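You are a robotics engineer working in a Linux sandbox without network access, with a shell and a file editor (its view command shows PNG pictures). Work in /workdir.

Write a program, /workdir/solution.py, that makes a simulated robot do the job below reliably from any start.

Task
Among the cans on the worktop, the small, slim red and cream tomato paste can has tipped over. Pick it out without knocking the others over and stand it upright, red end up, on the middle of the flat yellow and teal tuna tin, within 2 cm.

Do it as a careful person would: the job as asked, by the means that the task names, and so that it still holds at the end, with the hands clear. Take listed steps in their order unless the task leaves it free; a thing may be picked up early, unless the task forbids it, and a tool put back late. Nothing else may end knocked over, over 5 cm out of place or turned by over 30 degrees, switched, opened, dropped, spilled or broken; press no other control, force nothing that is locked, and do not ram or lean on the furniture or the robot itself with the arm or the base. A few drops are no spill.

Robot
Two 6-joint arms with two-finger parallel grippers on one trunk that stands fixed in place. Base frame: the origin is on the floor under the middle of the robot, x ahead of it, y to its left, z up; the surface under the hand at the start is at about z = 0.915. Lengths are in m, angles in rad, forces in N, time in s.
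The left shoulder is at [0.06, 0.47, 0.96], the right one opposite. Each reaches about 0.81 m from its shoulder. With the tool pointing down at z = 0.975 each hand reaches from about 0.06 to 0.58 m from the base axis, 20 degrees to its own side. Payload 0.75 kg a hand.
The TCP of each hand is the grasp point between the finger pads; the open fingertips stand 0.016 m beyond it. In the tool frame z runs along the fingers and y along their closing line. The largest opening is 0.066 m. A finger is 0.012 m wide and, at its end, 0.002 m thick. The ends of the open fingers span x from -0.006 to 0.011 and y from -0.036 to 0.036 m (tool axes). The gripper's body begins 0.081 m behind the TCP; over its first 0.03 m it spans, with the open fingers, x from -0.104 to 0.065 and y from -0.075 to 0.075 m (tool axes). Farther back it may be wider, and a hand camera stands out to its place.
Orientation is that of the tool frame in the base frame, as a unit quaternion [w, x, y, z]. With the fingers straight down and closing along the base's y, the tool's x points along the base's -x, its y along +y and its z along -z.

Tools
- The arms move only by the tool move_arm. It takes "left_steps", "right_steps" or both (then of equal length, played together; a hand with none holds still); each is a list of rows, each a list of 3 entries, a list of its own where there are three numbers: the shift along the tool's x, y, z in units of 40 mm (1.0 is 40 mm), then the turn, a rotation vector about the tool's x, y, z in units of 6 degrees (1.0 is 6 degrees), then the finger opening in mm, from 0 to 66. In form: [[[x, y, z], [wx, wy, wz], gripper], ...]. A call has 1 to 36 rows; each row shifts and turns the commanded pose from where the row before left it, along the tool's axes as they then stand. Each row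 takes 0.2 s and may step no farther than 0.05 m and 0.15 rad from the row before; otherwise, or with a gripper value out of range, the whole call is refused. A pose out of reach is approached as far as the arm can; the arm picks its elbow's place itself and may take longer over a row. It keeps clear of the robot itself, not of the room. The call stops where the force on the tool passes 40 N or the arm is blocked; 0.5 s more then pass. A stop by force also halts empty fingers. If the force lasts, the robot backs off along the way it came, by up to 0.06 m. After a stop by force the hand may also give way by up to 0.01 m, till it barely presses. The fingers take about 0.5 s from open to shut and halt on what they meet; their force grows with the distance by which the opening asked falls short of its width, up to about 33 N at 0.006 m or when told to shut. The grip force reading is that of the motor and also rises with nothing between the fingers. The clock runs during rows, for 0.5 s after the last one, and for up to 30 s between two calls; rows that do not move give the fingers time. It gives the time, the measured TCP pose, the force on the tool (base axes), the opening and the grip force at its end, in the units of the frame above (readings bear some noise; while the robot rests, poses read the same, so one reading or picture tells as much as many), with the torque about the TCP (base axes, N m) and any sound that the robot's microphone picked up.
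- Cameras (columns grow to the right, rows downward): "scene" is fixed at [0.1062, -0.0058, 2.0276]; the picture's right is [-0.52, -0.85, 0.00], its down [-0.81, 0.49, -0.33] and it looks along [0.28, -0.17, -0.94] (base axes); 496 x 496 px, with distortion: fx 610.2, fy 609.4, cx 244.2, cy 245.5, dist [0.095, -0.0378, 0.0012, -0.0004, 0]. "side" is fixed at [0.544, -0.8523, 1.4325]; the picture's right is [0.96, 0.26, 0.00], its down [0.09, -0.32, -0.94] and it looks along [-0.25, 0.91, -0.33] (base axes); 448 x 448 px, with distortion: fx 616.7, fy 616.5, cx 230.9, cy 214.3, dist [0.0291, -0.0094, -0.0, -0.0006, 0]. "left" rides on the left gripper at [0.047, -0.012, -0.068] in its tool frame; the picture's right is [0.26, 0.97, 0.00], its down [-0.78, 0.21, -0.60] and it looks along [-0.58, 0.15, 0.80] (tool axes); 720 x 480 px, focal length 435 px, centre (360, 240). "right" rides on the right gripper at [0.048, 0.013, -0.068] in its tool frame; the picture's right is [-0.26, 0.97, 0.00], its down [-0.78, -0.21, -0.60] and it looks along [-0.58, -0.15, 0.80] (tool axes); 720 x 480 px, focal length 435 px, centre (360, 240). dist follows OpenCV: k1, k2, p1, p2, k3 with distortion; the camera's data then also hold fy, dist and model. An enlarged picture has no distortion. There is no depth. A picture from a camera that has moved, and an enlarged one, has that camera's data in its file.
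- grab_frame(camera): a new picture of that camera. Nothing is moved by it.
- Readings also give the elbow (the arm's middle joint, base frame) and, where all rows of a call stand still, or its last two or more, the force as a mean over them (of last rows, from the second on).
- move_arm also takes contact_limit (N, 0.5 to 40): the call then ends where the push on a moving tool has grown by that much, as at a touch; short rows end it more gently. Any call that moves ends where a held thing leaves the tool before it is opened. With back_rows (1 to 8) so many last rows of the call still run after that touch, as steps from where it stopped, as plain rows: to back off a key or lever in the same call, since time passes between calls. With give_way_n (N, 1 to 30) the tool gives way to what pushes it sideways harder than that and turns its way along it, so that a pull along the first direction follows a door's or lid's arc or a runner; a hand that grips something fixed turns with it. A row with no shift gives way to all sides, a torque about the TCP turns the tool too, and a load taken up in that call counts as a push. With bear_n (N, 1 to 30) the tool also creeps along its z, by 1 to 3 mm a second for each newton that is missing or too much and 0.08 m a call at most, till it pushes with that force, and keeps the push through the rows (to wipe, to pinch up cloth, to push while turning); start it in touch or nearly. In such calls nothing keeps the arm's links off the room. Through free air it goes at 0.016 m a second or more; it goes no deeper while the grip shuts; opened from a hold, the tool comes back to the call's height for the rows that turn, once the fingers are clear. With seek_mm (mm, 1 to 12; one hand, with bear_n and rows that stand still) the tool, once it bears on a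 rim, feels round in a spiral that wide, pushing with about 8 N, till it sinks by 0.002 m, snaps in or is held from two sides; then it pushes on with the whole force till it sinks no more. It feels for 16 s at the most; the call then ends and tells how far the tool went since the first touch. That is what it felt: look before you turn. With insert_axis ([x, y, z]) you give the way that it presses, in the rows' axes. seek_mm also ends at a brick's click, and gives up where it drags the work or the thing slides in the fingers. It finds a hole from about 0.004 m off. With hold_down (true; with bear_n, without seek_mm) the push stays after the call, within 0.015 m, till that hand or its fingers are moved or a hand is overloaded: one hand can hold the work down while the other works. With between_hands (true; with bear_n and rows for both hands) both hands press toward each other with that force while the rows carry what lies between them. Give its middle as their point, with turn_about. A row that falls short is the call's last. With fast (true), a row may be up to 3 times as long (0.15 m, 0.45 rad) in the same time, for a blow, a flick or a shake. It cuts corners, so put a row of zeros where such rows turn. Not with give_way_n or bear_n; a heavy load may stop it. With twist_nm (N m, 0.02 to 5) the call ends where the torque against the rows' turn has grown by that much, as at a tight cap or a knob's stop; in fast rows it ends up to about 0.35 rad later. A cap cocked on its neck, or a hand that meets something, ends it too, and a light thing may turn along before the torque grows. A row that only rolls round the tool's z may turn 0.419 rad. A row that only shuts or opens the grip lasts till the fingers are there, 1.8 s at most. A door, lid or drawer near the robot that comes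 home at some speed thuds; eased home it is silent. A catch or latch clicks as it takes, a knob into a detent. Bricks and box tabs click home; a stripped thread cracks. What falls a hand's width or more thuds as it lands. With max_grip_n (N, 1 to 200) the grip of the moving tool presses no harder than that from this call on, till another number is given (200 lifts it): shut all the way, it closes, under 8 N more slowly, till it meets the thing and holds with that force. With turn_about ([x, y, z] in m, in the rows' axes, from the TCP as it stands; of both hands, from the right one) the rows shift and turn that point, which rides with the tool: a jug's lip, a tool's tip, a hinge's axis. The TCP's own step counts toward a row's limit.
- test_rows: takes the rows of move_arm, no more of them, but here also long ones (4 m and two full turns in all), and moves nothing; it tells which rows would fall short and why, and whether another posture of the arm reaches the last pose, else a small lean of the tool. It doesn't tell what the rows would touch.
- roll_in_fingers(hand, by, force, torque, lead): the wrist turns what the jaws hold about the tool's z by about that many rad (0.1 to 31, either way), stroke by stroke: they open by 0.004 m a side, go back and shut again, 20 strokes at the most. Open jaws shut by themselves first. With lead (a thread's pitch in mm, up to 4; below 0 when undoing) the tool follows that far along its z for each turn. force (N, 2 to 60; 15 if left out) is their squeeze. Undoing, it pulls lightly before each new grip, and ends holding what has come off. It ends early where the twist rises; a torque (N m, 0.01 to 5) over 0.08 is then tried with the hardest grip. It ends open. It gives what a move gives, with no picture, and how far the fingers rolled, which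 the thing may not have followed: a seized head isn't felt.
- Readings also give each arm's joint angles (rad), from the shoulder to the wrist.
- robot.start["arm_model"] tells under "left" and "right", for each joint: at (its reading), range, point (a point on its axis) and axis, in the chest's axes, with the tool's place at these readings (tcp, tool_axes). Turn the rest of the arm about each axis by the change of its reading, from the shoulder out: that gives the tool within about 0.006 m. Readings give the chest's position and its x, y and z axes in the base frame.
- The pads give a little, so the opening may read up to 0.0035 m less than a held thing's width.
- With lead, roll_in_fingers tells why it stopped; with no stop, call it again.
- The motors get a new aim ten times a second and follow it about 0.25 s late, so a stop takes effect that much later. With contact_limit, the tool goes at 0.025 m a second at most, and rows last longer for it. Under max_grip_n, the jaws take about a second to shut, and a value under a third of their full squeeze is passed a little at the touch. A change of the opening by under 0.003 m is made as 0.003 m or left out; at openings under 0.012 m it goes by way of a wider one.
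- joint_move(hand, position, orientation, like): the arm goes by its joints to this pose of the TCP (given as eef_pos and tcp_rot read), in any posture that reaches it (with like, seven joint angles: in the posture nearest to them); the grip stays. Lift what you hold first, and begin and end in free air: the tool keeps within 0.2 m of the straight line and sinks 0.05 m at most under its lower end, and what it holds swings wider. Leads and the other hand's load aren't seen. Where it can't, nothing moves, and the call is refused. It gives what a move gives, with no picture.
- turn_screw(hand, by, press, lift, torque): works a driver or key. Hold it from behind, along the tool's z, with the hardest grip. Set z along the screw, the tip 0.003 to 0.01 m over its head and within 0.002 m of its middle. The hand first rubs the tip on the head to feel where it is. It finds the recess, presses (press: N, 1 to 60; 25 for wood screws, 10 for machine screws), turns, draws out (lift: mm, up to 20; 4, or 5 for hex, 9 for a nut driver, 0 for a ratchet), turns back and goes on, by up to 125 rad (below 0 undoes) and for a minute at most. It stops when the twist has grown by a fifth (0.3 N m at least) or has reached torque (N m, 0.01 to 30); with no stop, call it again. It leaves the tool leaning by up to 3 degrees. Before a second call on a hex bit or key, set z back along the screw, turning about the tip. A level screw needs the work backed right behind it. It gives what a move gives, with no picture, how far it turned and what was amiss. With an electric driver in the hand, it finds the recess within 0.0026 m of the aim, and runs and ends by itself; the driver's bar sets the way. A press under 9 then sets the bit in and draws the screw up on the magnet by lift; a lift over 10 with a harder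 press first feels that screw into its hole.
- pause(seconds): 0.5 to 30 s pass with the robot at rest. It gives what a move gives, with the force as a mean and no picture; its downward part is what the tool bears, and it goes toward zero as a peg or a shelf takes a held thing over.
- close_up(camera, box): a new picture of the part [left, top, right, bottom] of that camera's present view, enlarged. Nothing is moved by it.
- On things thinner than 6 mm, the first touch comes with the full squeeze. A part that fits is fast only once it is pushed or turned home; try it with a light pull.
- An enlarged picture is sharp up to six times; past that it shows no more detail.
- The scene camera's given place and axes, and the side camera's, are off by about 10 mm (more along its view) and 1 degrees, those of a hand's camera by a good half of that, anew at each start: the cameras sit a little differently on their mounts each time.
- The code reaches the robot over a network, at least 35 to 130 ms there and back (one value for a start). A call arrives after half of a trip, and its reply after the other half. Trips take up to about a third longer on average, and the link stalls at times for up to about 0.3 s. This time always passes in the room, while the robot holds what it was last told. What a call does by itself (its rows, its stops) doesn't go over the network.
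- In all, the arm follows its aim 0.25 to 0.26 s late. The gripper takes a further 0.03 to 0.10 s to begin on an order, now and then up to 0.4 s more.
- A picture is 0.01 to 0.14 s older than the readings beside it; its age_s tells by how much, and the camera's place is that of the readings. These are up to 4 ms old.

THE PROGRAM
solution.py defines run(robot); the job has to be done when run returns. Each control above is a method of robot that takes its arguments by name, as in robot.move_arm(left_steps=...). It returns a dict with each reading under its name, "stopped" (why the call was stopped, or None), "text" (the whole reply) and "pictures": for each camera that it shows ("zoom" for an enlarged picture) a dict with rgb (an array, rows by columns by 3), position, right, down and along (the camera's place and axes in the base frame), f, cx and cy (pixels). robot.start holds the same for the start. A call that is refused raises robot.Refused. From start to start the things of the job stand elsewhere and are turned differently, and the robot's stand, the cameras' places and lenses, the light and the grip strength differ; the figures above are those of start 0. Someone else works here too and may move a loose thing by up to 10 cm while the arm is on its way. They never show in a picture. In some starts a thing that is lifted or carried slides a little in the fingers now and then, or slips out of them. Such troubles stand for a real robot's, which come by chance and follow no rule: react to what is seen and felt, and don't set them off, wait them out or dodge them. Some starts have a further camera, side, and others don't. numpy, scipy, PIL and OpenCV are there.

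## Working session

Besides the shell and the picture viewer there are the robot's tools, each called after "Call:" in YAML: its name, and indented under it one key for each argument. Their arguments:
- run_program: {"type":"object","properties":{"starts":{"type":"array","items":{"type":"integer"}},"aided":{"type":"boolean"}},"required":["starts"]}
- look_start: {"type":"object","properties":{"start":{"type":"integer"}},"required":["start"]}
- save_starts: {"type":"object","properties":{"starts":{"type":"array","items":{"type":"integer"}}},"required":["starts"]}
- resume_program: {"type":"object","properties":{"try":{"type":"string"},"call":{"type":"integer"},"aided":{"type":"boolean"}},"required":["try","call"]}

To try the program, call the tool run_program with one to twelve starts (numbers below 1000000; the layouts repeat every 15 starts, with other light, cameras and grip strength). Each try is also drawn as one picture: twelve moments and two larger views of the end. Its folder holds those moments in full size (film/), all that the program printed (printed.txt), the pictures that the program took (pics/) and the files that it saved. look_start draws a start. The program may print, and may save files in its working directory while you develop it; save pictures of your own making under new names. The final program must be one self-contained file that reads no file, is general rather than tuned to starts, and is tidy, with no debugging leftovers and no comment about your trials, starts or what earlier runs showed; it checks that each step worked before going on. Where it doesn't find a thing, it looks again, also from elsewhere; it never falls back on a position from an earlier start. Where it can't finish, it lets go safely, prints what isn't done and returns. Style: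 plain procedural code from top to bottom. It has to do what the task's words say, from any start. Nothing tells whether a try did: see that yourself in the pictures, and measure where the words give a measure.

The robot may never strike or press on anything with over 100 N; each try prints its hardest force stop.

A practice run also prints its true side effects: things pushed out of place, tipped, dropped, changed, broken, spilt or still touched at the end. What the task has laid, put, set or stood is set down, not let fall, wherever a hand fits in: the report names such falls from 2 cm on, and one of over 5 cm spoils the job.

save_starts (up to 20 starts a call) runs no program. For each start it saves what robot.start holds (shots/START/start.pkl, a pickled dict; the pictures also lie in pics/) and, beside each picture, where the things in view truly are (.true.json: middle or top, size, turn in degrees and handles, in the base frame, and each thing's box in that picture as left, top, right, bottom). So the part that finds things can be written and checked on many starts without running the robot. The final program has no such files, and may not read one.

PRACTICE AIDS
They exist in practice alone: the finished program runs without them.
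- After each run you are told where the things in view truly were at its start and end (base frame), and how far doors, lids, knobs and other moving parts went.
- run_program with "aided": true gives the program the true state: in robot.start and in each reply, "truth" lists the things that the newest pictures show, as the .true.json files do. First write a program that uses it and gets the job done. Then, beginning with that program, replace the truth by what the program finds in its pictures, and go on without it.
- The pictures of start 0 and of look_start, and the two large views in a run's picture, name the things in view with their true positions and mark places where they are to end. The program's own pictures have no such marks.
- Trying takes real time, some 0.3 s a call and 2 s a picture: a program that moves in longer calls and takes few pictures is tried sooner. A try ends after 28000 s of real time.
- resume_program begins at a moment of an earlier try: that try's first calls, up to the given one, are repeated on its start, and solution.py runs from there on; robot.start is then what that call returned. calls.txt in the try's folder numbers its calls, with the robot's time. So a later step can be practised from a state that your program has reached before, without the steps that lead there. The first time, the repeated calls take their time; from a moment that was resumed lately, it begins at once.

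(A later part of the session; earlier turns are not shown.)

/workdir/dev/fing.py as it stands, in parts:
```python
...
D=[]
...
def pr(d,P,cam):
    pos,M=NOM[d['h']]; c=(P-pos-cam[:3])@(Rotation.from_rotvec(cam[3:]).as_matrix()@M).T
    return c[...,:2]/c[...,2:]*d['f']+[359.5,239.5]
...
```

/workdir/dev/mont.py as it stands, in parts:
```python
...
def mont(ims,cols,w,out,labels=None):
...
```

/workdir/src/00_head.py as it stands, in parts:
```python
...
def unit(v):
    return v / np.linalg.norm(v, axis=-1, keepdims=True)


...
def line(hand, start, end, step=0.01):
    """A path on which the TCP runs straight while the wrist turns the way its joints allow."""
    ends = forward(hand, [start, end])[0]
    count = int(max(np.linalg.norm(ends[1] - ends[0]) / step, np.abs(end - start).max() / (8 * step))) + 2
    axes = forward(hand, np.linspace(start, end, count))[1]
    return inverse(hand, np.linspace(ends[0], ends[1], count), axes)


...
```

```bash
cd /workdir && cat src/30_plan.py dev/truthworld.py dev/ex3.py
```

```text
# ---------------------------------------------------------------- planning

def lookup(grid, points):
    """Values of a worktop map below these points."""
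    cells = np.round((points[..., :2] - MAP_LOW) / MAP_CELL).astype(int)
    return grid[np.clip(cells[..., 0], 0, grid.shape[0] - 1), np.clip(cells[..., 1], 0, grid.shape[1] - 1)]


def gaps(world, points):
    """Distances of points from the worktop, from the tin and from the tall things."""
    height = points[..., 2] - TABLE
    beside_tin = np.linalg.norm(points[..., :2] - world["tin"][:2], axis=-1) - TIN_R
    found = [height]
    for beside, above in ((beside_tin, height - TIN_H), (lookup(world["to_tall"], points), height - TALL)):
        outside = np.hypot(np.maximum(beside, 0), np.maximum(above, 0))
        found.append(outside + np.minimum(np.maximum(beside, above), 0))
    return np.stack(found, axis=-1)


def arm_balls(hand, path):
    """Centres (per posture) and radii of the balls that cover gripper and forearm."""
    places, axes, elbows = forward(hand, path)
    gripper = places[:, None] + GRIPPER_BALLS[:, :3] @ axes.transpose(0, 2, 1)
    share = np.linspace(0, 1, 7)[:-1, None]
    forearm = elbows[:, None] * (1 - share) + gripper[:, -1:] * share
    return np.concatenate([gripper, forearm], axis=1), np.append(GRIPPER_BALLS[:, 3], [FOREARM_RADIUS] * 6)


def arm_clear(world, hand, path, margin):
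    """Whether the arm can run along a path and keep this far from everything."""
    path = np.atleast_2d(path)
    if not in_range(path) or np.any(np.abs(np.diff(path, axis=0)) > 0.3):
        return False
    centres, radii = arm_balls(hand, path)
    room = gaps(world, centres) - radii[:, None]
    room[:, np.abs(radii) < 0.015, :2] += 0.6 * margin    # fingertips have to come near what the can rests on
    return bool(np.all(room > [0.6 * margin, 0.7 * margin, margin]))


def load_clear(world, hand, path, held, margin):
    """Whether the held can keeps its distance; it may be near things only where it rests."""
    places, axes, _ = forward(hand, path)
    rims = np.vstack([ring(held["centre"] + along * CAN_H * held["axis"], held["axis"], CAN_R, 12)[0]
                      for along in (-0.5, 0.0, 0.5)])
    room = gaps(world, places[:, None] + rims @ axes.transpose(0, 2, 1)).min(axis=1)
    needed = np.full_like(room, margin)
    for end in (0, -1):
        travel = np.linalg.norm(places - places[end], axis=1)[:, None]
        needed = np.minimum(needed, room[end] - 0.004 + 0.25 * travel)
    return bool(np.all(room >= needed))


def grasp_pose(can, grasp):
    """The TCP pose for a grasp: the fingers come along 'toward', leaning toward one end of the can."""
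    end = grasp["end"] * can["axis"]
    toward = unit(grasp["toward"] - (grasp["toward"] @ end) * end)
    cos, sin = np.cos(grasp["lean"]), np.sin(grasp["lean"])
    x, z = -cos * end - sin * toward, cos * toward - sin * end
    return can["centre"] + 0.008 * end + 0.003 * toward, np.column_stack([x, np.cross(z, x), z])


def standing(can):
    return abs(can["axis"][2]) > 0.8


def headings(hand, centre):
    """Level directions from which a hand may come to a place, the handiest first."""
    outward = np.arctan2(*(centre - SHOULDER[hand])[1::-1])
    return [level(outward + MIRROR[hand] * np.radians(a)) for a in (-35, -50, -20, 35, 0, 20, 50, -70, 70)]


def grasps(can, to_stand):
    """Ways to take the can, the handiest first."""
    hands = sorted(HANDS, key=lambda hand: np.linalg.norm(can["centre"] - SHOULDER[hand]))
    if standing(can):
        end = np.sign(can["axis"][2])
        ways = [(hand, toward, end, lean) for lean in ((45, 55, 35) if to_stand else (30, 20))
                for hand in hands for toward in headings(hand, can["centre"])]
    else:
        leans = [(1, lean) for lean in (32, 38, 26, 21)]
        if not to_stand:
            leans = [(end, lean) for lean in (0, 15, 30, -15, -30) for end in (1, -1)]
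        ways = [(hand, Rotation.from_rotvec(can["axis"] * roll, degrees=True).apply(-UP), end, lean)
                for roll in (0, 10, -10) for end, lean in leans for hand in hands]
    return [dict(hand=hand, toward=toward, end=end, lean=np.radians(lean)) for hand, toward, end, lean in ways]


def way_in(world, can, grasp, margin):
    """How a hand gets to a grasp or away from it: the step back and the posture for a first look."""
    hand = grasp["hand"]
    place, axes = grasp_pose(can, grasp)
    at_can = inverse(hand, place, axes)[0]
    if not arm_clear(world, hand, at_can, margin):
        return None
    for slant in (20, 10, 0):
        back = 0.06 * (np.sin(np.radians(slant)) * axes[:, 0] - np.cos(np.radians(slant)) * axes[:, 2])
        near = inverse(hand, place + back, axes)[0]
        if not arm_clear(world, hand, line(hand, near, at_can), margin):
            continue
        for pitch, distance in itertools.product((15, 25, 5, -15, -30), (0.15, 0.19)):
            tipped = axes @ turn(1, [-np.radians(pitch)])[0]
            if standing(can):
                tipped = axes @ turn(1, [np.radians(pitch)])[0]
            far = inverse(hand, place + tipped @ np.array([0.30, 0, -0.95]) * distance, tipped)[0]
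            if (arm_clear(world, hand, far, margin + 0.02)
                    and arm_clear(world, hand, line(hand, far, near), margin)):
                return dict(at_can=at_can, back=back, near=near, far=far)
    return None


def way_across(world, hand, start, end, held, margin):
    """The lowest way found on which the can is carried between two postures, as a list of postures."""
    places, axes, _ = forward(hand, [start, end])
    inward = unit((SHOULDER[hand] - places[0]) * [1, 1, 0])
    backward = -axes[0][:, 2] * [1, 1, 0]
    onward = (places[1] - places[0]) * [1, 1, 0]
    asides = [0.04 * backward, 0.03 * inward, 0 * UP, 0.1 * backward, 0.06 * inward, 0.3 * onward]
    for rise in (0.025, 0.045, 0.07, 0.10, 0.16):
        height = places[:, 2].max() + rise
        for aside in asides:
            tops = np.array([places[0] + aside, places[1]])
            tops[:, 2] = height
            postures = [start, *inverse(hand, tops, axes), end]
            if in_range(np.array(postures)):
                path = line_through(hand, postures)
                if arm_clear(world, hand, path, margin) and load_clear(world, hand, path, held, margin):
                    return postures
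    return None


def plan_move(world, can, goal, margin, known):
    """A whole pick-and-place from one pose of the can to another, or None."""
    key = (*can["centre"], standing(goal), margin)
    if key not in known:
        found = ((grasp, way_in(world, can, grasp, margin)) for grasp in grasps(can, standing(goal)))
        known[key] = [(grasp, way) for grasp, way in found if way]
    for grasp, entry in known[key]:
        hand = grasp["hand"]
        place, axes = grasp_pose(can, grasp)
        held = dict(centre=(can["centre"] - place) @ axes, axis=can["axis"] @ axes)
        towards = headings(hand, goal["centre"]) if standing(goal) else [-UP]
        if standing(can) and standing(goal):
            towards = sorted([grasp["toward"]] + towards, key=lambda toward: -toward @ grasp["toward"])[:3]
        for toward in towards:
            release = dict(grasp, toward=toward)
            leave = way_in(world, goal, release, margin)
            across = leave and way_across(world, hand, entry["at_can"], leave["at_can"], held, margin)
            if across:
                return dict(hand=hand, can=can, goal=goal, grasp=grasp, release=release,
                            entry=entry, across=across, leave=leave, held=held)
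    return None


def free_spots(world, room):
    """Places on the bare worktop, well away from its edge, the nearest to can and tin first."""
    spots = np.array([[x, y, TABLE] for x in np.arange(0.25, 0.55, 0.025) for y in np.arange(-0.35, 0.35, 0.025)])
    to_tin = np.linalg.norm(spots[:, :2] - world["tin"][:2], axis=1)
    to_can = np.linalg.norm(spots[:, :2] - world["can"]["centre"][:2], axis=1)
    to_edge, to_things = lookup(world["to_edge"], spots), lookup(world["to_things"], spots)
    cost = to_can + 1.3 * to_tin - 1.5 * np.minimum(to_edge, 0.12) - np.minimum(to_things, 0.11)
    good = (to_edge > room + 0.035) & (to_things > room + 0.025) & (to_tin > TIN_R + room + 0.045)
    return spots[good][np.argsort(cost[good])][:40]


def choose_move(world):
    """The pick-and-place that brings the job forward most, with the widest berth that can be had."""
    can, known = world["can"], {}
    on_tin = dict(centre=world["tin"] + UP * CAN_H / 2, axis=UP, on_tin=True)
    margins = (0.025, 0.018, 0.012)
    if can["axis"][2] > 0.8:
        for margin in margins:
            move = plan_move(world, can, on_tin, margin, known)
            if move:
                return move
    if can["axis"][2] > -0.8:
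        for margin in margins:
            for spot in free_spots(world, CAN_R + margin):
                stood = dict(centre=spot + UP * CAN_H / 2, axis=UP, on_tin=False)
                move = plan_move(world, can, stood, margin, known)
                if move and plan_move(world, stood, on_tin, margin, known):
                    return move
    for margin in margins:
        for spot in free_spots(world, CAN_H / 2 + margin):
            for angle in (180, 135, 225):
                laid = dict(centre=spot + UP * CAN_R, axis=level(np.radians(angle)), on_tin=False)
                move = plan_move(world, can, laid, margin, known)
                if move:
                    return move
    return None


MAP_LOW, MAP_HIGH, MAP_CELL = np.array([0.10, -0.50]), np.array([0.80, 0.50]), 0.002
def truth_world(can,axis,tin,ref):
    X,Y=np.meshgrid(np.arange(MAP_LOW[0],MAP_HIGH[0],MAP_CELL),np.arange(MAP_LOW[1],MAP_HIGH[1],MAP_CELL),indexing='ij')
    obs=[(-0.05,0.144,0.033),(0.11,0.134,0.033),(0.09,0.004,0.037),(0.12,-0.116,0.033),(0.08,-0.246,0.033),(0.121,-0.392,0.05)]
    d=np.min([np.hypot(X-ref[0]-a,Y-ref[1]-b)-r for a,b,r in obs],0)
    return dict(can=dict(centre=np.array(can),axis=np.array(axis,float)),tin=np.array([tin[0],tin[1],TABLE+TIN_H]),to_tall=d,to_things=d,to_edge=X-(ref[0]-0.215))
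LAY=[((0.48,0.006),(0.464,-0.099)),((0.43,0.106),(0.341,-0.18)),((0.43,0.056),(0.317,-0.191)),((0.43,0.056),(0.341,-0.05)),((0.48,0.106),(0.46,-0.133)),((0.43,0.106),(0.336,0.053)),((0.43,0.106),(0.344,-0.163)),((0.43,0.056),(0.336,-0.16)),((0.43,0.056),(0.342,-0.087)),((0.48,0.006),(0.391,-0.053)),((0.48,0.056),(0.428,-0.203)),((0.43,0.006),(0.277,-0.079)),((0.48,0.106),(0.436,-0.161)),((0.43,0.106),(0.345,-0.169)),((0.43,0.056),(0.408,-0.243))]
def describe(m):
    if not m: return 'NONE'
    P=forward(m['hand'],m['across'])[0]
    ang=lambda v: int(round(np.degrees(np.arctan2(v[1],v[0])))) if abs(v[2])<0.5 else 'v%.0f'%np.degrees(np.arccos(-v[2]))
    return f"{m['hand']} lean {np.degrees(m['grasp']['lean']):.0f} end {m['grasp']['end']} from {ang(m['grasp']['toward'])} to {ang(m['release']['toward'])} goal {np.round(m['goal']['centre'],3)} lift {np.round(P[1]-P[0],3)} q {np.round(m['across'][0],1)} {np.round(m['across'][-1],1)}"
import pickle
np.set_printoptions(precision=4,suppress=True,linewidth=200)
LOG=[]; OUT=[]
def say(*a): OUT.append(' '.join(str(x) for x in a))
def zoom(robot,cam,P,half):
    pic=robot.start['pictures'][cam]
    d=np.array(P)-pic['position']; z=d@pic['along']
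    u=pic['cx']+pic['f']*d@pic['right']/z; v=pic['cy']+pic['f']*d@pic['down']/z
    n=pic['rgb'].shape[0]
    w=min(pic['f']*half/z,n/2)
    u=np.clip(u,w,n-w); v=np.clip(v,w,n-w)
    return robot.close_up(camera=cam,box=[int(u-w),int(v-w),int(u+w),int(v+w)])
_tr=take_readings
def take_readings(state,r):
    _tr(state,r); state['t']=r['time']
def run(robot):
    try: run2(robot)
    except Retry as e: print('retry',e)
    finally:
        pickle.dump(LOG,open('log.pkl','wb')); open('out.txt','w').write('\n'.join(OUT))
def run2(robot):
    s=robot.start
    state={h:dict(sense=np.zeros(6),grip=OPEN) for h in HANDS}; take_readings(state,s)
    state['t']=0
    home={h:state[h]['joints'].copy() for h in HANDS}
    T={t['name']:t for t in s['truth']}
    ref=T['tomato paste can']['centre']
    def rec(tag,r,h=None):
        T.update({t['name']:t for t in r['truth']})
        LOG.append(dict(tag=tag,pic=list(r['pictures'].values())[0],truth=dict(T),hand=h,arm=dict(state[h]) if h else None))
        say(tag,'t=%.0f'%state['t'],T['tomato paste can']['centre'],T['tomato paste can']['tilt'],T['tomato paste can']['yaw'],T['tuna can']['centre'],*([state[h]['place'],state[h]['width'],state[h]['force']] if h else []))
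    for stage in range(6):
        rec(f'{stage}survey',zoom(robot,'scene',[0.42,-0.03,0.94],0.40))
        rec(f'{stage}ztin',zoom(robot,'scene',T['tuna can']['centre'],0.10))
        c=T['tomato paste can']
        if stage==5 or (c['tilt']<10 and c['centre'][2]>0.98): break
        rec(f'{stage}zcan',zoom(robot,'scene',c['centre'],0.10))
        if stage and 'side' in s['pictures']: rec(f'{stage}side',zoom(robot,'side',c['centre'],0.10))
        world=truth_world(c['centre'],level(np.radians(c['yaw']-90)) if 45<c['tilt']<135 else UP*np.sign(90-c['tilt']),T['tuna can']['centre'],ref)
        m=choose_move(world); say(describe(m))
        if not m: break
        h=m['hand']; arm=state[h]
        path=swing(arm['joints'],m['entry']['far']); say('transit clear',arm_clear(world,h,path,0.04))
        follow(robot,state,h,path,0.03)
        rec(f'{stage}far',robot.grab_frame(camera=h),h)
        if np.linalg.norm(np.array(T['tomato paste can']['centre'])-c['centre'])>0.005: say('MOVED'); follow(robot,state,h,swing(arm['joints'],home[h]),0.03); continue
        place,axes=grasp_pose(m['can'],m['grasp'])
        go_to(robot,state,h,place+m['entry']['back'],axes); say('err',arm['place']-place-m['entry']['back'])
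        rec(f'{stage}near',robot.grab_frame(camera=h),h)
        go_to(robot,state,h,place,axes); say('err',arm['place']-place)
        set_grip(robot,state,h,SHUT)
        rec(f'{stage}shut',robot.grab_frame(camera=h),h)
        st=follow(robot,state,h,line_through(h,[arm['joints']]+m['across'][1:3],0.005)); say('carry',st,arm['place']-forward(h,m['across'][2])[0][0])
        rec(f'{stage}over',robot.grab_frame(camera=h),h)
        rec(f'{stage}zover',zoom(robot,'scene',m['goal']['centre'],0.10))
        if st:
            set_grip(robot,state,h,OPEN); follow(robot,state,h,line(h,arm['joints'],inverse(h,arm['place']+UP*0.08+0.05*unit(SHOULDER[h]-arm['place']),arm['axes'])[0])); follow(robot,state,h,swing(arm['joints'],home[h]),0.03); continue
        place,axes=grasp_pose(m['goal'],m['release'])
        go_to(robot,state,h,place+UP*0.015,axes); say('err',arm['place']-place-UP*0.015)
        q=arm['joints']; z0=arm['place'][2]
        for k in range(1,9):
            q2=inverse(h,place+UP*(0.015-0.004*k),axes)[0]
            follow(robot,state,h,line(h,q,q2)); q=q2
            say('  down',k,(arm['place']-place)*1000,arm['force'])
            if z0-0.004*k<arm['place'][2]-0.008: break
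        set_grip(robot,state,h,OPEN)
        follow(robot,state,h,line(h,arm['joints'],m['leave']['near'],0.004))
        rec(f'{stage}left',robot.grab_frame(camera=h),h)
        follow(robot,state,h,line(h,arm['joints'],m['leave']['far']))
        rec(f'{stage}leftfar',robot.grab_frame(camera=h),h)
        path=swing(arm['joints'],home[h]); say('transit clear',arm_clear(world,h,path,0.04))
        follow(robot,state,h,path,0.03)
```

```bash
cd /workdir && cat dev/fing.py dev/ov.py dev/mont.py dev/pick.py; python3 -c "
import pickle
L=pickle.load(open('runs/008_start2/log.pkl','rb'))
for e in L: print(e['tag'],e['pic']['rgb'].shape,{k:v for k,v in e['pic'].items() if k!='rgb'}.keys(), round(e['pic']['f']))
print(L[0]['truth'])
s=pickle.load(open('shots/2/start.pkl','rb'))
print(s.keys()); print({k:{a:(b if a!='rgb' else b.shape) for a,b in v.items()} for k,v in s['pictures'].items()})
"
```

```text
import pickle,sys
for f in ['src/00_head.py']: exec(open('/workdir/'+f).read())
sys.path.insert(0,'dev'); from mont import mont
np.set_printoptions(precision=4,suppress=True,linewidth=200)
D=[]
for i in range(40):
    s=pickle.load(open(f'shots/{i}/start.pkl','rb'))
    for h in HANDS:
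        p=s['pictures'][h]; j=s[h+'_joint angles']
        w,x,y,z=s[h+'_tcp_rot']; R=Rotation.from_quat([x,y,z,w]).as_matrix()
        D.append(dict(h=h,i=i,rgb=p['rgb'],f=p['f'],pos=R.T@(p['position']-s[h+'_eef_pos']),M=np.array([R.T@p[k] for k in('right','down','along')]),w=s[h+'_grip_width']))
NOM={}
for h in HANDS:
    E=[d for d in D if d['h']==h]; M=Rotation.from_matrix([d['M'] for d in E]).mean().as_matrix(); NOM[h]=(np.mean([d['pos'] for d in E],0),M)
    print(h,NOM[h][0],np.std([d['pos'] for d in E],0),M,set(d['f'] for d in E),set(d['w'] for d in E))
def pr(d,P,cam):
    pos,M=NOM[d['h']]; c=(P-pos-cam[:3])@(Rotation.from_rotvec(cam[3:]).as_matrix()@M).T
    return c[...,:2]/c[...,2:]*d['f']+[359.5,239.5]
# model: outline polyline of one finger
Q=np.array([[0.020,0.046,-0.030],[0.006,0.035,0.018],[0.006,0.033,0.018],[-0.006,0.033,0.018],[-0.022,0.033,-0.030]])
SEG=[(0,1),(2,3),(3,4)]
def samples(d,Q,cam):
    out=[]
    for side in (1,-1):
        uv=pr(d,Q*[1,side,1],cam)
        for a,b in SEG:
            t=np.linspace(0.12,0.88,8 if a==2 else 14)[:,None]*(1 if a==2 else 1)
            dv=unit(uv[b]-uv[a]); n=np.array([dv[1],-dv[0]])*-side
            out.append(np.hstack([uv[a]*(1-t)+uv[b]*t,np.tile(n,(len(t),1))]))
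    return np.vstack(out)
if __name__=='__main__':
    for d in D:
        g=cv2.GaussianBlur(np.log(d['rgb'].astype(np.float32).mean(2)+25),(0,0),1.2); d['g']=g; d['cam']=np.zeros(6)
    def match(d,W):
        S=samples(d,Q,d['cam']); k=np.arange(-W,W+0.1,0.5)
        pts=S[:,None,:2]+k[:,None]*S[:,None,2:]
        v=ndimage.map_coordinates(np.exp(d['g']),[pts[...,1],pts[...,0]],order=1,mode='nearest')
        e=(v[:,2:]-v[:,:-2]); e=e*(v[:,:-2]<160); b=e.argmax(1)
        ok=(e.max(1)>10)&(S[:,0]>3)&(S[:,0]<716)&(S[:,1]<476)&(S[:,1]>3)
        d['hit']=pts[np.arange(len(S)),b+1]; d['ok']=ok
    def res(d,Q,cam):
        S=samples(d,Q,cam); return (((d['hit']-S[:,:2])*S[:,2:]).sum(1))*d['ok']
    prior=np.array([0.003]*3+[0.007]*3)
    for it,W in enumerate([45,45,30,20,12,8,5,4,4]):
        sc=max(0.5,W/10)
        for d in D:
            for _ in range(2):
                match(d,W); d['cam']=least_squares(lambda c:np.r_[res(d,Q,c)/sc,c/prior],d['cam'],loss='soft_l1' if it<2 else 'cauchy',x_scale=prior).x
        from scipy.sparse import lil_matrix
        def full(x):
            q=Q+x[:15].reshape(5,3); return np.concatenate([np.r_[res(d,q,c)/sc,c/prior] for d,c in zip(D,x[15:].reshape(-1,6))]+[x[:15]/0.01])
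        n=78; Js=lil_matrix((n*len(D)+15,15+6*len(D)))
        Js[:,:15]=1
        for k in range(len(D)): Js[k*n:(k+1)*n,15+6*k:21+6*k]=1
        x0=np.r_[np.zeros(15),np.concatenate([d['cam'] for d in D])]
        r=least_squares(full,x0,jac_sparsity=Js,loss='soft_l1',x_scale=0.003,max_nfev=12)
        Q=Q+r.x[:15].reshape(5,3)
        for d,c in zip(D,r.x[15:].reshape(-1,6)): d['cam']=c
        print(W,np.median([np.median(np.abs(res(d,Q,d['cam']))) for d in D]))
    print(Q); C=np.array([d['cam'] for d in D]); print(C[::2].mean(0),C[1::2].mean(0),C.std(0),np.abs(C).max(0))
    print(np.sort([np.percentile(np.abs(res(d,Q,d['cam'])),75) for d in D])[-8:])
    pickle.dump((Q,C),open('dev/fing.pkl','wb'))
    ims=[]
    for d in D[:4]:
        im=d['rgb'][:,:,::-1].copy()
        for p in samples(d,Q,d['cam']): cv2.circle(im,(int(p[0]),int(p[1])),2,(0,0,255),-1); cv2.line(im,(int(p[0]),int(p[1])),(int(p[0]+8*p[2]),int(p[1]+8*p[3])),(0,255,0))
        ims.append(im)
    mont(ims,2,500,'pics/m.png')
import sys; sys.path.insert(0,'/workdir/dev')
from kin import *
from mont import mont
import pickle,cv2
np.set_printoptions(precision=4,suppress=True,linewidth=200)
def proj(pic,P):
    d=np.asarray(P)-pic['position']; z=d@pic['along']
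    x=d@pic['right']/z; y=d@pic['down']/z
    if 'dist' in pic:
        k1,k2,p1,p2,k3=pic['dist']; r2=x*x+y*y; f=1+k1*r2+k2*r2*r2
        x,y=x*f+2*p1*x*y+p2*(r2+2*x*x),y*f+p1*(r2+2*y*y)+2*p2*x*y
    return np.stack([pic['cx']+pic['f']*x,pic['cy']+pic.get('fy',pic['f'])*y],-1),z
def circ(c,a,r,n=60):
    u=np.cross(a,[0.3,0.5,0.8]);u/=np.linalg.norm(u);v=np.cross(a,u);t=np.linspace(0,2*np.pi,n)
    return c+r*(np.outer(np.cos(t),u)+np.outer(np.sin(t),v))
def drawcyl(im,pic,c,a,r,h,col):
    for s in (-1,1):
        uv,z=proj(pic,circ(np.array(c)+s*h/2*np.array(a),np.array(a),r))
        if z.min()>0.005: cv2.polylines(im,[np.round(np.clip(uv-0.5,-5000,5000)*16).astype(np.int32)],False,col,1,cv2.LINE_AA,4)
if __name__=='__main__':
    L=pickle.load(open(sys.argv[1],'rb')); ims=[]
    for tag,r in L:
        for c,pic in r['pictures'].items():
            if c=='side' or tag in('A_pre2','B_pre'): continue
            im=pic['rgb'][:,:,::-1].copy()
            for t in r['truth']:
                if 'can' in t['name']:
                    drawcyl(im,pic,t['centre'],[0,0,1.] if t['tilt']<45 else [-1.,0,0],t['size'][0]/2,t['size'][2],(255,0,255))
            ims.append(im)
    mont(ims,3,600,'/workdir/pics/m.png')
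import sys,cv2,numpy as np
def mont(ims,cols,w,out,labels=None):
    t=[]
    for i,im in enumerate(ims):
        im=cv2.resize(im,(w,int(im.shape[0]*w/im.shape[1])),interpolation=cv2.INTER_AREA if im.shape[1]>w else cv2.INTER_CUBIC)
        if labels: cv2.putText(im,str(labels[i]),(4,16),0,0.5,(0,255,255),1,cv2.LINE_AA)
        t.append(im)
    H=max(i.shape[0] for i in t)
    t=[np.pad(i,((0,H-i.shape[0]),(0,0),(0,0))) for i in t]
    while len(t)%cols: t.append(t[0]*0)
    cv2.imwrite(out,np.vstack([np.hstack(t[i:i+cols]) for i in range(0,len(t),cols)]))
if __name__=='__main__':
    fs=sys.argv[3:]
    mont([cv2.imread(f) for f in fs],int(sys.argv[1]),int(sys.argv[2]),'/workdir/pics/m.png',[f.split('/')[-3][:14]+' '+f.split('/')[-1][:-4] for f in fs])
import sys,pickle,glob; sys.path.insert(0,'/workdir/dev')
from mont import mont
ims=[];lab=[];cache={}
for a in sys.argv[3:]:
    run,st,tags=a.split(':')
    d=f'/workdir/runs/{int(run):03d}_start{st}'
    L=cache.setdefault(d,pickle.load(open(d+'/log.pkl','rb')))
    for t in tags.split(','):
        for e in L:
            if e['tag']==t: ims.append(e['pic']['rgb'][:,:,::-1].copy()); lab.append(f'{st} {t}')
mont(ims,int(sys.argv[1]),int(sys.argv[2]),'/workdir/pics/m.png',lab)
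0survey (496, 496, 3) dict_keys(['position', 'right', 'down', 'along', 'f', 'cx', 'cy', 'age_s']) 727
0ztin (496, 496, 3) dict_keys(['position', 'right', 'down', 'along', 'f', 'cx', 'cy', 'age_s']) 2764
0zcan (496, 496, 3) dict_keys(['position', 'right', 'down', 'along', 'f', 'cx', 'cy', 'age_s']) 2921
0far (480, 720, 3) dict_keys(['position', 'right', 'down', 'along', 'f', 'cx', 'cy', 'age_s']) 435
0near (480, 720, 3) dict_keys(['position', 'right', 'down', 'along', 'f', 'cx', 'cy', 'age_s']) 435
0shut (480, 720, 3) dict_keys(['position', 'right', 'down', 'along', 'f', 'cx', 'cy', 'age_s']) 435
0over (480, 720, 3) dict_keys(['position', 'right', 'down', 'along', 'f', 'cx', 'cy', 'age_s']) 435
0zover (496, 496, 3) dict_keys(['position', 'right', 'down', 'along', 'f', 'cx', 'cy', 'age_s']) 2793
0left (480, 720, 3) dict_keys(['position', 'right', 'down', 'along', 'f', 'cx', 'cy', 'age_s']) 435
0leftfar (480, 720, 3) dict_keys(['position', 'right', 'down', 'along', 'f', 'cx', 'cy', 'age_s']) 435
1survey (496, 496, 3) dict_keys(['position', 'right', 'down', 'along', 'f', 'cx', 'cy', 'age_s']) 727
1ztin (496, 496, 3) dict_keys(['position', 'right', 'down', 'along', 'f', 'cx', 'cy', 'age_s']) 2764
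1zcan (496, 496, 3) dict_keys(['position', 'right', 'down', 'along', 'f', 'cx', 'cy', 'age_s']) 2793
1side (448, 448, 3) dict_keys(['position', 'right', 'down', 'along', 'f', 'cx', 'cy', 'age_s']) 2764
1far (480, 720, 3) dict_keys(['position', 'right', 'down', 'along', 'f', 'cx', 'cy', 'age_s']) 435
1near (480, 720, 3) dict_keys(['position', 'right', 'down', 'along', 'f', 'cx', 'cy', 'age_s']) 435
1shut (480, 720, 3) dict_keys(['position', 'right', 'down', 'along', 'f', 'cx', 'cy', 'age_s']) 435
1over (480, 720, 3) dict_keys(['position', 'right', 'down', 'along', 'f', 'cx', 'cy', 'age_s']) 435
1zover (496, 496, 3) dict_keys(['position', 'right', 'down', 'along', 'f', 'cx', 'cy', 'age_s']) 2641
1left (480, 720, 3) dict_keys(['position', 'right', 'down', 'along', 'f', 'cx', 'cy', 'age_s']) 435
1leftfar (480, 720, 3) dict_keys(['position', 'right', 'down', 'along', 'f', 'cx', 'cy', 'age_s']) 435
2survey (496, 496, 3) dict_keys(['position', 'right', 'down', 'along', 'f', 'cx', 'cy', 'age_s']) 727
2ztin (496, 496, 3) dict_keys(['position', 'right', 'down', 'along', 'f', 'cx', 'cy', 'age_s']) 2764
2zcan (496, 496, 3) dict_keys(['position', 'right', 'down', 'along', 'f', 'cx', 'cy', 'age_s']) 2710
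2side (448, 448, 3) dict_keys(['position', 'right', 'down', 'along', 'f', 'cx', 'cy', 'age_s']) 2907
2far (480, 720, 3) dict_keys(['position', 'right', 'down', 'along', 'f', 'cx', 'cy', 'age_s']) 435
2near (480, 720, 3) dict_keys(['position', 'right', 'down', 'along', 'f', 'cx', 'cy', 'age_s']) 435
2shut (480, 720, 3) dict_keys(['position', 'right', 'down', 'along', 'f', 'cx', 'cy', 'age_s']) 435
2over (480, 720, 3) dict_keys(['position', 'right', 'down', 'along', 'f', 'cx', 'cy', 'age_s']) 435
2zover (496, 496, 3) dict_keys(['position', 'right', 'down', 'along', 'f', 'cx', 'cy', 'age_s']) 2641
3survey (496, 496, 3) dict_keys(['position', 'right', 'down', 'along', 'f', 'cx', 'cy', 'age_s']) 727
3ztin (496, 496, 3) dict_keys(['position', 'right', 'down', 'along', 'f', 'cx', 'cy', 'age_s']) 2764
3zcan (496, 496, 3) dict_keys(['position', 'right', 'down', 'along', 'f', 'cx', 'cy', 'age_s']) 2751
3side (448, 448, 3) dict_keys(['position', 'right', 'down', 'along', 'f', 'cx', 'cy', 'age_s']) 2847
3far (480, 720, 3) dict_keys(['position', 'right', 'down', 'along', 'f', 'cx', 'cy', 'age_s']) 435
3near (480, 720, 3) dict_keys(['position', 'right', 'down', 'along', 'f', 'cx', 'cy', 'age_s']) 435
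3shut (480, 720, 3) dict_keys(['position', 'right', 'down', 'along', 'f', 'cx', 'cy', 'age_s']) 435
3over (480, 720, 3) dict_keys(['position', 'right', 'down', 'along', 'f', 'cx', 'cy', 'age_s']) 435
3zover (496, 496, 3) dict_keys(['position', 'right', 'down', 'along', 'f', 'cx', 'cy', 'age_s']) 2641
3left (480, 720, 3) dict_keys(['position', 'right', 'down', 'along', 'f', 'cx', 'cy', 'age_s']) 435
3leftfar (480, 720, 3) dict_keys(['position', 'right', 'down', 'along', 'f', 'cx', 'cy', 'age_s']) 435
4survey (496, 496, 3) dict_keys(['position', 'right', 'down', 'along', 'f', 'cx', 'cy', 'age_s']) 727
4ztin (496, 496, 3) dict_keys(['position', 'right', 'down', 'along', 'f', 'cx', 'cy', 'age_s']) 2764
4zcan (496, 496, 3) dict_keys(['position', 'right', 'down', 'along', 'f', 'cx', 'cy', 'age_s']) 2790
4side (448, 448, 3) dict_keys(['position', 'right', 'down', 'along', 'f', 'cx', 'cy', 'age_s']) 2820
4far (480, 720, 3) dict_keys(['position', 'right', 'down', 'along', 'f', 'cx', 'cy', 'age_s']) 435
4near (480, 720, 3) dict_keys(['position', 'right', 'down', 'along', 'f', 'cx', 'cy', 'age_s']) 435
4shut (480, 720, 3) dict_keys(['position', 'right', 'down', 'along', 'f', 'cx', 'cy', 'age_s']) 435
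4over (480, 720, 3) dict_keys(['position', 'right', 'down', 'along', 'f', 'cx', 'cy', 'age_s']) 435
4zover (496, 496, 3) dict_keys(['position', 'right', 'down', 'along', 'f', 'cx', 'cy', 'age_s']) 2641
4left (480, 720, 3) dict_keys(['position', 'right', 'down', 'along', 'f', 'cx', 'cy', 'age_s']) 435
4leftfar (480, 720, 3) dict_keys(['position', 'right', 'down', 'along', 'f', 'cx', 'cy', 'age_s']) 435
5survey (496, 496, 3) dict_keys(['position', 'right', 'down', 'along', 'f', 'cx', 'cy', 'age_s']) 727
5ztin (496, 496, 3) dict_keys(['position', 'right', 'down', 'along', 'f', 'cx', 'cy', 'age_s']) 2764
{'tomato paste can': {'name': 'tomato paste can', 'centre': [0.43, 0.056, 0.942], 'size': [0.054, 0.054, 0.085], 'yaw': -90.0, 'tilt': 90, 'foot_top_z': [0.911, 0.973]}, 'tuna can': {'name': 'tuna can', 'centre': [0.317, -0.191, 0.935], 'size': [0.086, 0.086, 0.04], 'yaw': 46.0, 'tilt': 0, 'foot_top_z': [0.915, 0.955]}, 'buckle': {'name': 'buckle', 'centre': [0.375, 0.505, 0.92], 'size': [0.024, 0.055, 0.011], 'yaw': -60.0, 'tilt': 0, 'foot_top_z': [0.915, 0.926]}, 'steel key': {'name': 'steel key', 'centre': [0.378, 0.582, 0.916], 'moves': 'turns', 'axis': [0.0, 0.0, 1.0], 'pivot': [0.374, 0.598, 0.916], 'now': -0.0, 'shut_open': [-70.0, 70.0]}, 'brass key': {'name': 'brass key', 'centre': [0.342, 0.604, 0.916], 'moves': 'turns', 'axis': [0.0, 0.0, 1.0], 'pivot': [0.357, 0.609, 0.916], 'now': -0.0, 'shut_open': [-70.0, 70.0]}, 'house keys': {'name': 'house keys', 'centre': [0.37, 0.61, 0.916], 'size': [0.028, 0.028, 0.002], 'yaw': -100.0, 'tilt': 0, 'foot_top_z': [0.915, 0.917]}, 'coffee maker brew button': {'name': 'coffee maker brew button', 'centre': [0.609, -0.484, 1.111], 'handles': [[0.607, -0.484, 1.111]], 'moves': 'slides', 'axis': [1.0, 0.0, 0.0], 'now': -0.0, 'shut_open':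 [0.0, 0.002]}, 'gum pack flap': {'name': 'gum pack flap', 'centre': [0.361, 0.697, 0.939], 'moves': 'turns', 'axis': [0.14, 0.99, 0.0], 'pivot': [0.384, 0.693, 0.949], 'now': -0.0, 'shut_open': [0.0, 150.0]}, 'dark coffee pod': {'name': 'dark coffee pod', 'centre': [0.539, -0.458, 0.939], 'size': [0.049, 0.049, 0.041], 'yaw': -73.0, 'tilt': 0, 'foot_top_z': [0.919, 0.96]}, 'mild coffee pod': {'name': 'mild coffee pod', 'centre': [0.538, -0.514, 0.939], 'size': [0.049, 0.049, 0.041], 'yaw': -102.0, 'tilt': 0, 'foot_top_z': [0.919, 0.96]}, 'phone': {'name': 'phone', 'centre': [0.5, 0.37, 0.92], 'size': [0.074, 0.155, 0.011], 'yaw': -12.0, 'tilt': 0, 'foot_top_z': [0.915, 0.926]}, 'cherry fizz can': {'name': 'cherry fizz can', 'centre': [0.38, 0.2, 0.976], 'size': [0.066, 0.066, 0.122], 'yaw': -90.0, 'tilt': 0, 'foot_top_z': [0.915, 1.037]}, 'decaf coffee pod': {'name': 'decaf coffee pod', 'centre': [0.536, -0.57, 0.939], 'size': [0.049, 0.049, 0.041], 'yaw': -96.0, 'tilt': 0, 'foot_top_z': [0.919, 0.96]}, 'coffee pod tray': {'name': 'coffee pod tray', 'centre': [0.54, -0.52, 0.926], 'size': [0.2, 0.085, 0.022], 'yaw': -90.0, 'tilt': 0, 'foot_top_z': [0.915, 0.937]}, 'gum pack': {'name': 'gum pack', 'centre': [0.361, 0.715, 0.932], 'size': [0.105, 0.05, 0.034], 'yaw': -98.0, 'tilt': 0, 'foot_top_z': [0.915, 0.949]}, 'white mug': {'name': 'white mug', 'centre': [0.551, -0.336, 0.961], 'size': [0.117, 0.078, 0.092], 'yaw': -120.0, 'tilt': 0, 'foot_top_z': [0.915, 1.007], 'handles': [[0.525, -0.381, 0.967]]}}
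dict_keys(['stopped', 'text', 'time', 'left_eef_pos', 'left_tcp_rot', 'left_contact_force', 'left_ft_torque', 'left_grip_width', 'left_finger_force', 'left_joint angles', 'left_elbow', 'right_eef_pos', 'right_tcp_rot', 'right_contact_force', 'right_ft_torque', 'right_grip_width', 'right_finger_force', 'right_joint angles', 'right_elbow', 'chest position', 'chest axes', 'pictures', 'arm_model'])
{'scene': {'position': array([-0.0887, -0.0414,  1.9849]), 'right': array([ 0.086 , -0.9963,  0.    ]), 'down': array([-0.885 , -0.0764, -0.4593]), 'along': array([ 0.4576,  0.0395, -0.8883]), 'f': 376.8, 'cx': 244.2, 'cy': 245.5, 'fy': 376.4, 'dist': array([ 0.095 , -0.0378,  0.0012, -0.0004,  0.    ]), 'model': 'radial', 'age_s': 0.048, 'rgb': (496, 496, 3)}, 'right': {'position': array([ 0.2537, -0.4584,  1.2264]), 'right': array([ 0.2577,  0.9662, -0.0051]), 'down': array([ 0.7791, -0.2047,  0.5926]), 'along': array([ 0.5715, -0.1567, -0.8054]), 'f': 435.4, 'cx': 360.0, 'cy': 240.0, 'age_s': 0.045, 'rgb': (480, 720, 3)}, 'left': {'position': array([0.2535, 0.4574, 1.2269]), 'right': array([-2.616e-01,  9.652e-01, -3.000e-04]), 'down': array([0.7786, 0.2113, 0.5909]), 'along': array([ 0.5704,  0.1543, -0.8067]), 'f': 435.4, 'cx': 360.0, 'cy': 240.0, 'age_s': 0.031, 'rgb': (480, 720, 3)}, 'side': {'position': array([ 0.7091, -1.1379,  1.4509]), 'right': array([0.9296, 0.3685, 0.    ]), 'down': array([ 0.0983, -0.248 , -0.9638]), 'along': array([-0.3551,  0.8959, -0.2668]), 'f': 616.7, 'cx': 230.9, 'cy': 214.3, 'fy': 616.5, 'dist': array([ 0.0291, -0.0094, -0.    , -0.0006,  0.    ]), 'model': 'radial', 'age_s': 0.051, 'rgb': (448, 448, 3)}}
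```

```bash
cd /workdir && python3 dev/pick.py 4 480 008:2:0survey,0ztin,0zcan,0far,0near,0shut,0over,0left,1survey,1far,1near,1over && echo ok
```

```text
ok
```

View /workdir/pics/m.png

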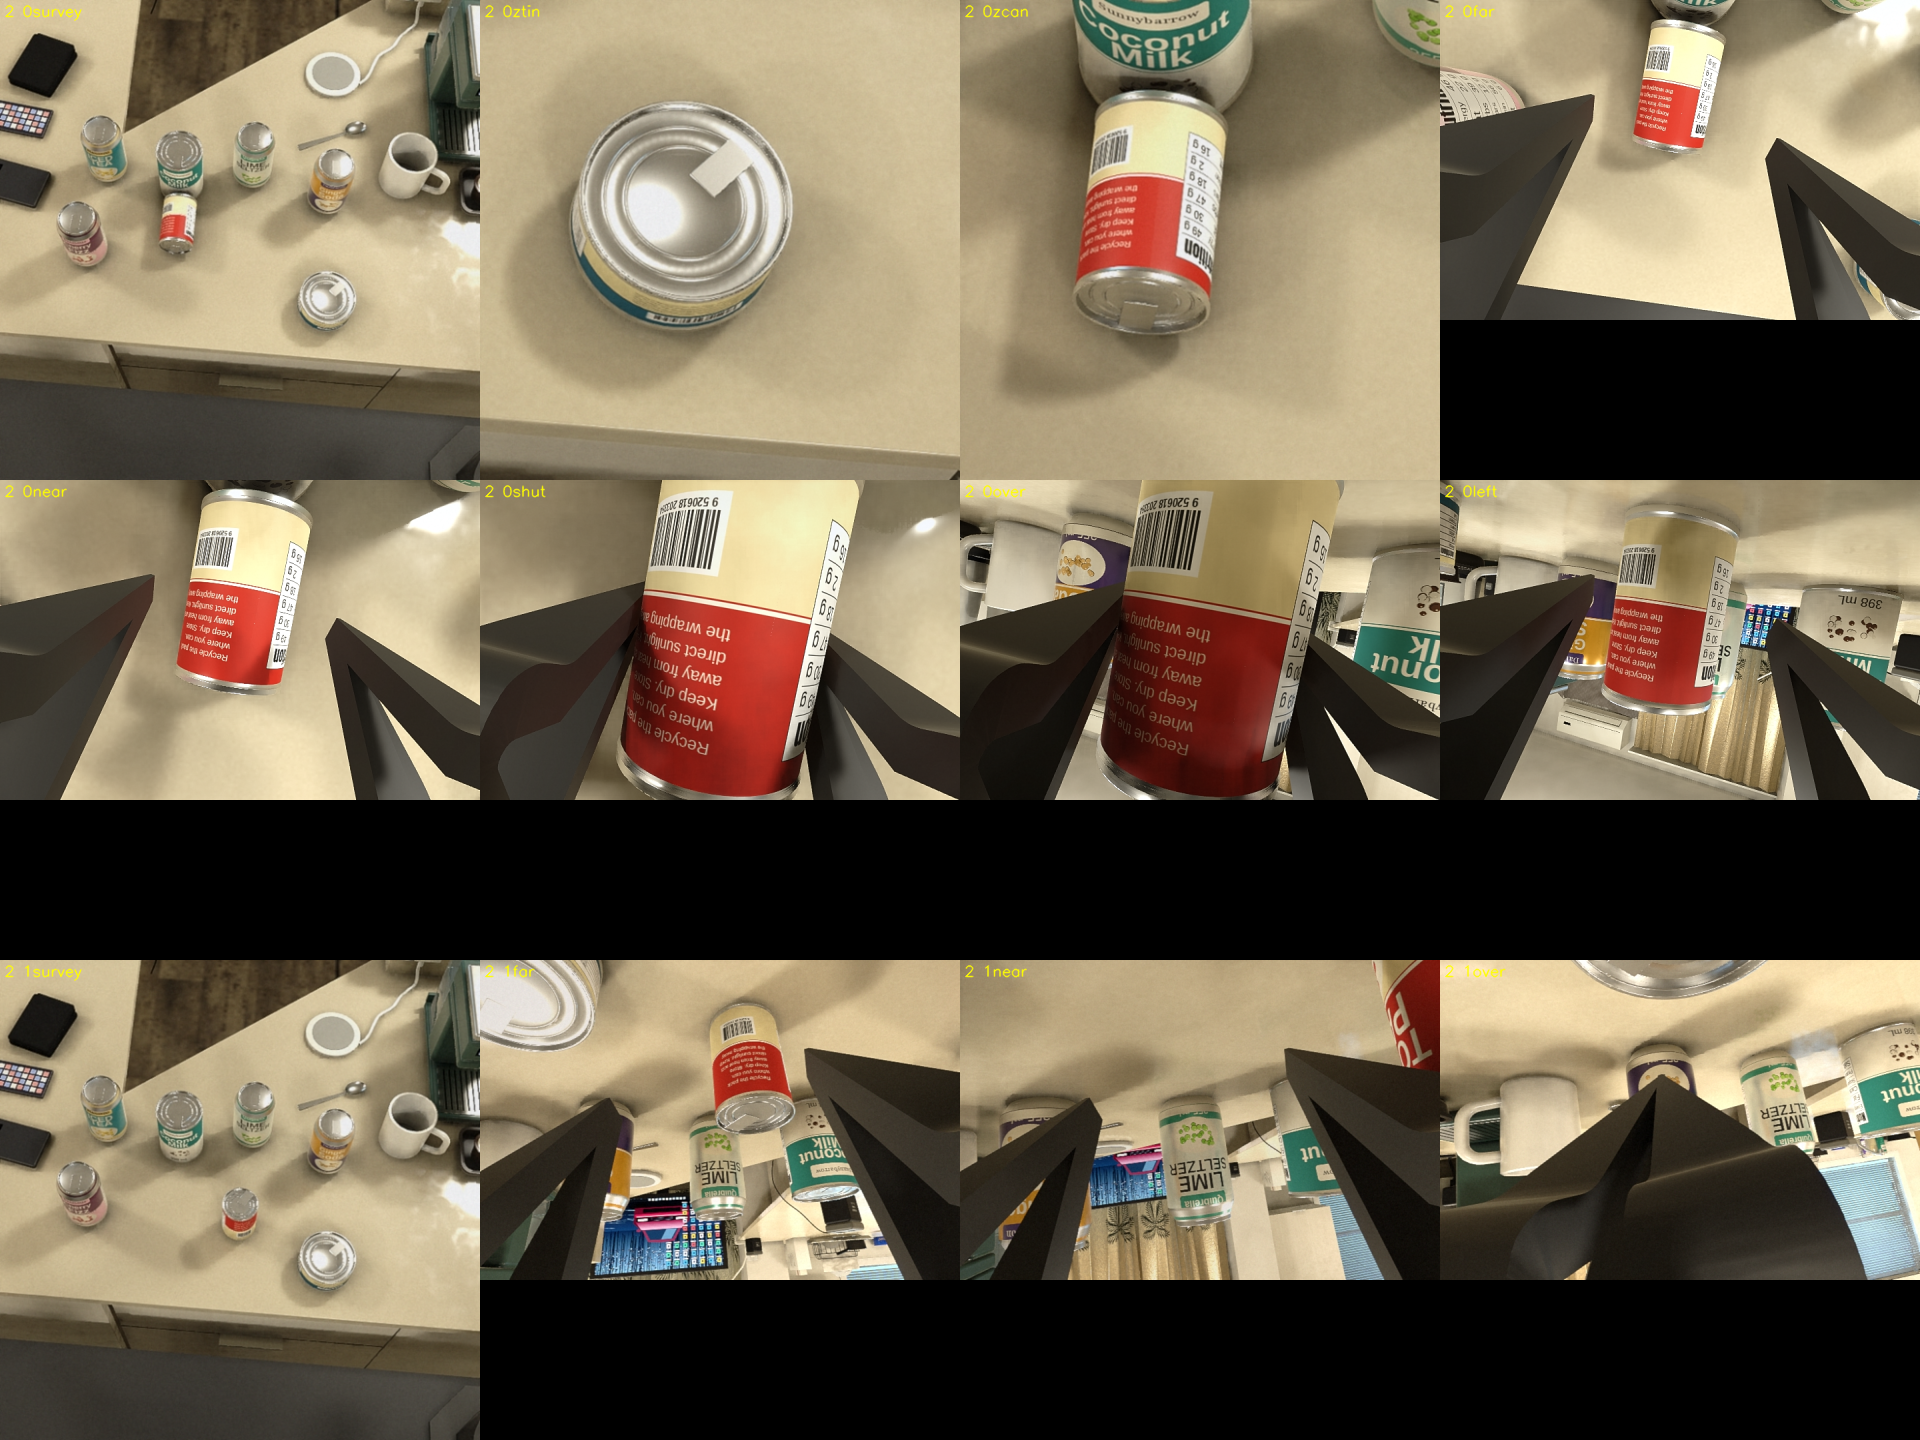

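```bash
cd /workdir && cat > dev/fing2.py <<'EOF'
exec(open('/workdir/dev/fing.py').read().split("# model: outline")[0])
# model parameters: tip z, tip half width x+, x-, y inner, y outer; outer edge end (x,y at z=-0.02); inner far edge end (x,y at z=-0.02)
p0=np.array([0.017,0.006,-0.006,0.033,0.035, 0.017,0.044, -0.018,0.033]); ps=np.array([0.002,0.001,0.001,0.0005,0.001,0.01,0.01,0.01,0.002])
def model(p):
    z,xa,xb,yi,yo,ox,oy,ix,iy=p
    return np.array([[ox,oy,-0.02],[xa,yo,z],[xa,yi,z],[xb,yi,z],[ix,iy,-0.02]])
SEG=[(0,1),(2,3),(3,4)]
def samples(d,Q,cam):
    out=[]
    for side in (1,-1):
        for a,b in SEG:
            t=np.linspace(0.15,0.85,10)[:,None] if a==2 else np.linspace(0.05,0.95,14)[:,None]
            uv=pr(d,(Q[a]*(1-t)+Q[b]*t)*[1,side,1],cam)
            dv=unit(uv[-1]-uv[0]); n=np.array([dv[1],-dv[0]])*-side
            out.append(np.hstack([uv,np.tile(n,(len(t),1))]))
    return np.vstack(out)
Q=model(p0); p=p0.copy()
for d in D:
    d['g']=cv2.GaussianBlur(d['rgb'].astype(np.float32).mean(2),(0,0),1.0); d['cam']=np.zeros(6)
    d['dark']=(d['g']<95).astype(np.float32)
def match(d,W):
    S=samples(d,Q,d['cam']); k=np.arange(-W,W+0.1,0.5)
    pts=S[:,None,:2]+k[:,None]*S[:,None,2:]
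    v=ndimage.map_coordinates(d['g'],[pts[...,1],pts[...,0]],order=1,mode='nearest')
    e=(v[:,2:]-v[:,:-2]); e=e*(v[:,:-2]<160); b=e.argmax(1)
    ok=(e.max(1)>10)&(S[:,0]>3)&(S[:,0]<716)&(S[:,1]<476)&(S[:,1]>3)
    d['hit']=pts[np.arange(len(S)),b+1]; d['ok']=ok
def res(d,Q,cam):
    S=samples(d,Q,cam); return (((d['hit']-S[:,:2])*S[:,2:]).sum(1))*d['ok']
def draw():
    ims=[]
    for d in D[:6]:
        im=d['rgb'][:,:,::-1].copy()
        for p in samples(d,Q,d['cam']): cv2.circle(im,(int(p[0]),int(p[1])),2,(0,0,255),-1); cv2.line(im,(int(p[0]),int(p[1])),(int(p[0]+8*p[2]),int(p[1]+8*p[3])),(0,255,0))
        ims.append(im)
    mont(ims,3,600,'pics/m.png')
if len(sys.argv)>1: draw(); sys.exit()
prior=np.array([0.003]*3+[0.007]*3)
from scipy.sparse import lil_matrix
for it,W in enumerate([45,45,30,20,12,8,5,4,4]):
    sc=max(0.5,W/10)
    for d in D:
        for _ in range(2):
            match(d,W); d['cam']=least_squares(lambda c:np.r_[res(d,Q,c)/sc,c/prior],d['cam'],loss='soft_l1' if it<2 else 'cauchy',x_scale=prior).x
    def full(x):
        q=model(x[:9]); return np.concatenate([np.r_[res(d,q,c)/sc,c/prior] for d,c in zip(D,x[9:].reshape(-1,6))]+[(x[:9]-p0)/ps*3])
    n=76+6; Js=lil_matrix((n*len(D)+9,9+6*len(D))); Js[:,:9]=1
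    for k in range(len(D)): Js[k*n:(k+1)*n,9+6*k:15+6*k]=1
    r=least_squares(full,np.r_[p,np.concatenate([d['cam'] for d in D])],jac_sparsity=Js,loss='soft_l1',x_scale=0.003,max_nfev=15)
    p=r.x[:9]; Q=model(p)
    for d,c in zip(D,r.x[9:].reshape(-1,6)): d['cam']=c
    print(W,np.median([np.median(np.abs(res(d,Q,d['cam']))) for d in D]),p)
C=np.array([d['cam'] for d in D]); print(C[::2].mean(0),C[1::2].mean(0),C.std(0),np.abs(C).max(0))
print(np.sort([np.percentile(np.abs(res(d,Q,d['cam'])),75) for d in D])[-8:])
pickle.dump((Q,C),open('dev/fing2.pkl','wb')); draw()
EOF
time python3 dev/fing2.py
```

```text
left [ 0.0475 -0.0126 -0.0685] [0.0003 0.0003 0.0002] [[ 0.2557  0.9667  0.0002]
 [-0.7759  0.2054 -0.5965]
 [-0.5767  0.1524  0.8026]] {435.4} {0.066, 0.0659, 0.0661}
right [ 0.0476  0.0124 -0.068 ] [0.0005 0.0007 0.0001] [[-0.2563  0.9666  0.    ]
 [-0.7755 -0.2056 -0.5969]
 [-0.577  -0.153   0.8023]] {435.4} {0.066, 0.0659, 0.0661}
45 0.5448247472782577 [ 0.0163  0.0063 -0.0035  0.0329  0.035   0.0144  0.0488 -0.0162  0.036 ]
45 0.32846611749978344 [ 0.0163  0.0064 -0.0034  0.033   0.0349  0.0143  0.0491 -0.016   0.0361]
30 0.25872175504932304 [ 0.0161  0.0063 -0.0035  0.033   0.0349  0.014   0.0495 -0.0163  0.0363]
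20 0.10673535445287771 [ 0.0162  0.0063 -0.0035  0.0329  0.035   0.014   0.0498 -0.0163  0.0364]
12 0.06711203096804219 [ 0.0161  0.0063 -0.0034  0.0329  0.0352  0.0139  0.0502 -0.0161  0.0363]
8 0.03524891642882959 [ 0.0161  0.0063 -0.0034  0.0329  0.0352  0.0139  0.0501 -0.016   0.0363]
5 0.024547412228103374 [ 0.0162  0.0063 -0.0034  0.0329  0.0351  0.0139  0.0501 -0.016   0.0363]
4 0.01844038524054202 [ 0.0161  0.0063 -0.0034  0.0329  0.0352  0.0139  0.05   -0.016   0.0362]
4 0.019304536982718154 [ 0.0161  0.0063 -0.0034  0.0329  0.0351  0.0139  0.05   -0.0159  0.0362]
[-0.0009 -0.0005 -0.0033 -0.0006  0.0086 -0.0066] [-0.0023 -0.0001  0.0013  0.0005  0.0003 -0.0002] [0.0046 0.0047 0.0093 0.0197 0.0361 0.0282] [0.0113 0.0286 0.05   0.1242 0.3212 0.1733]
[0.3736 0.4259 0.4342 0.4459 0.4607 0.6764 1.0561 1.1129]
real	0m57.676s
user	0m56.549s
sys	0m0.343s
```

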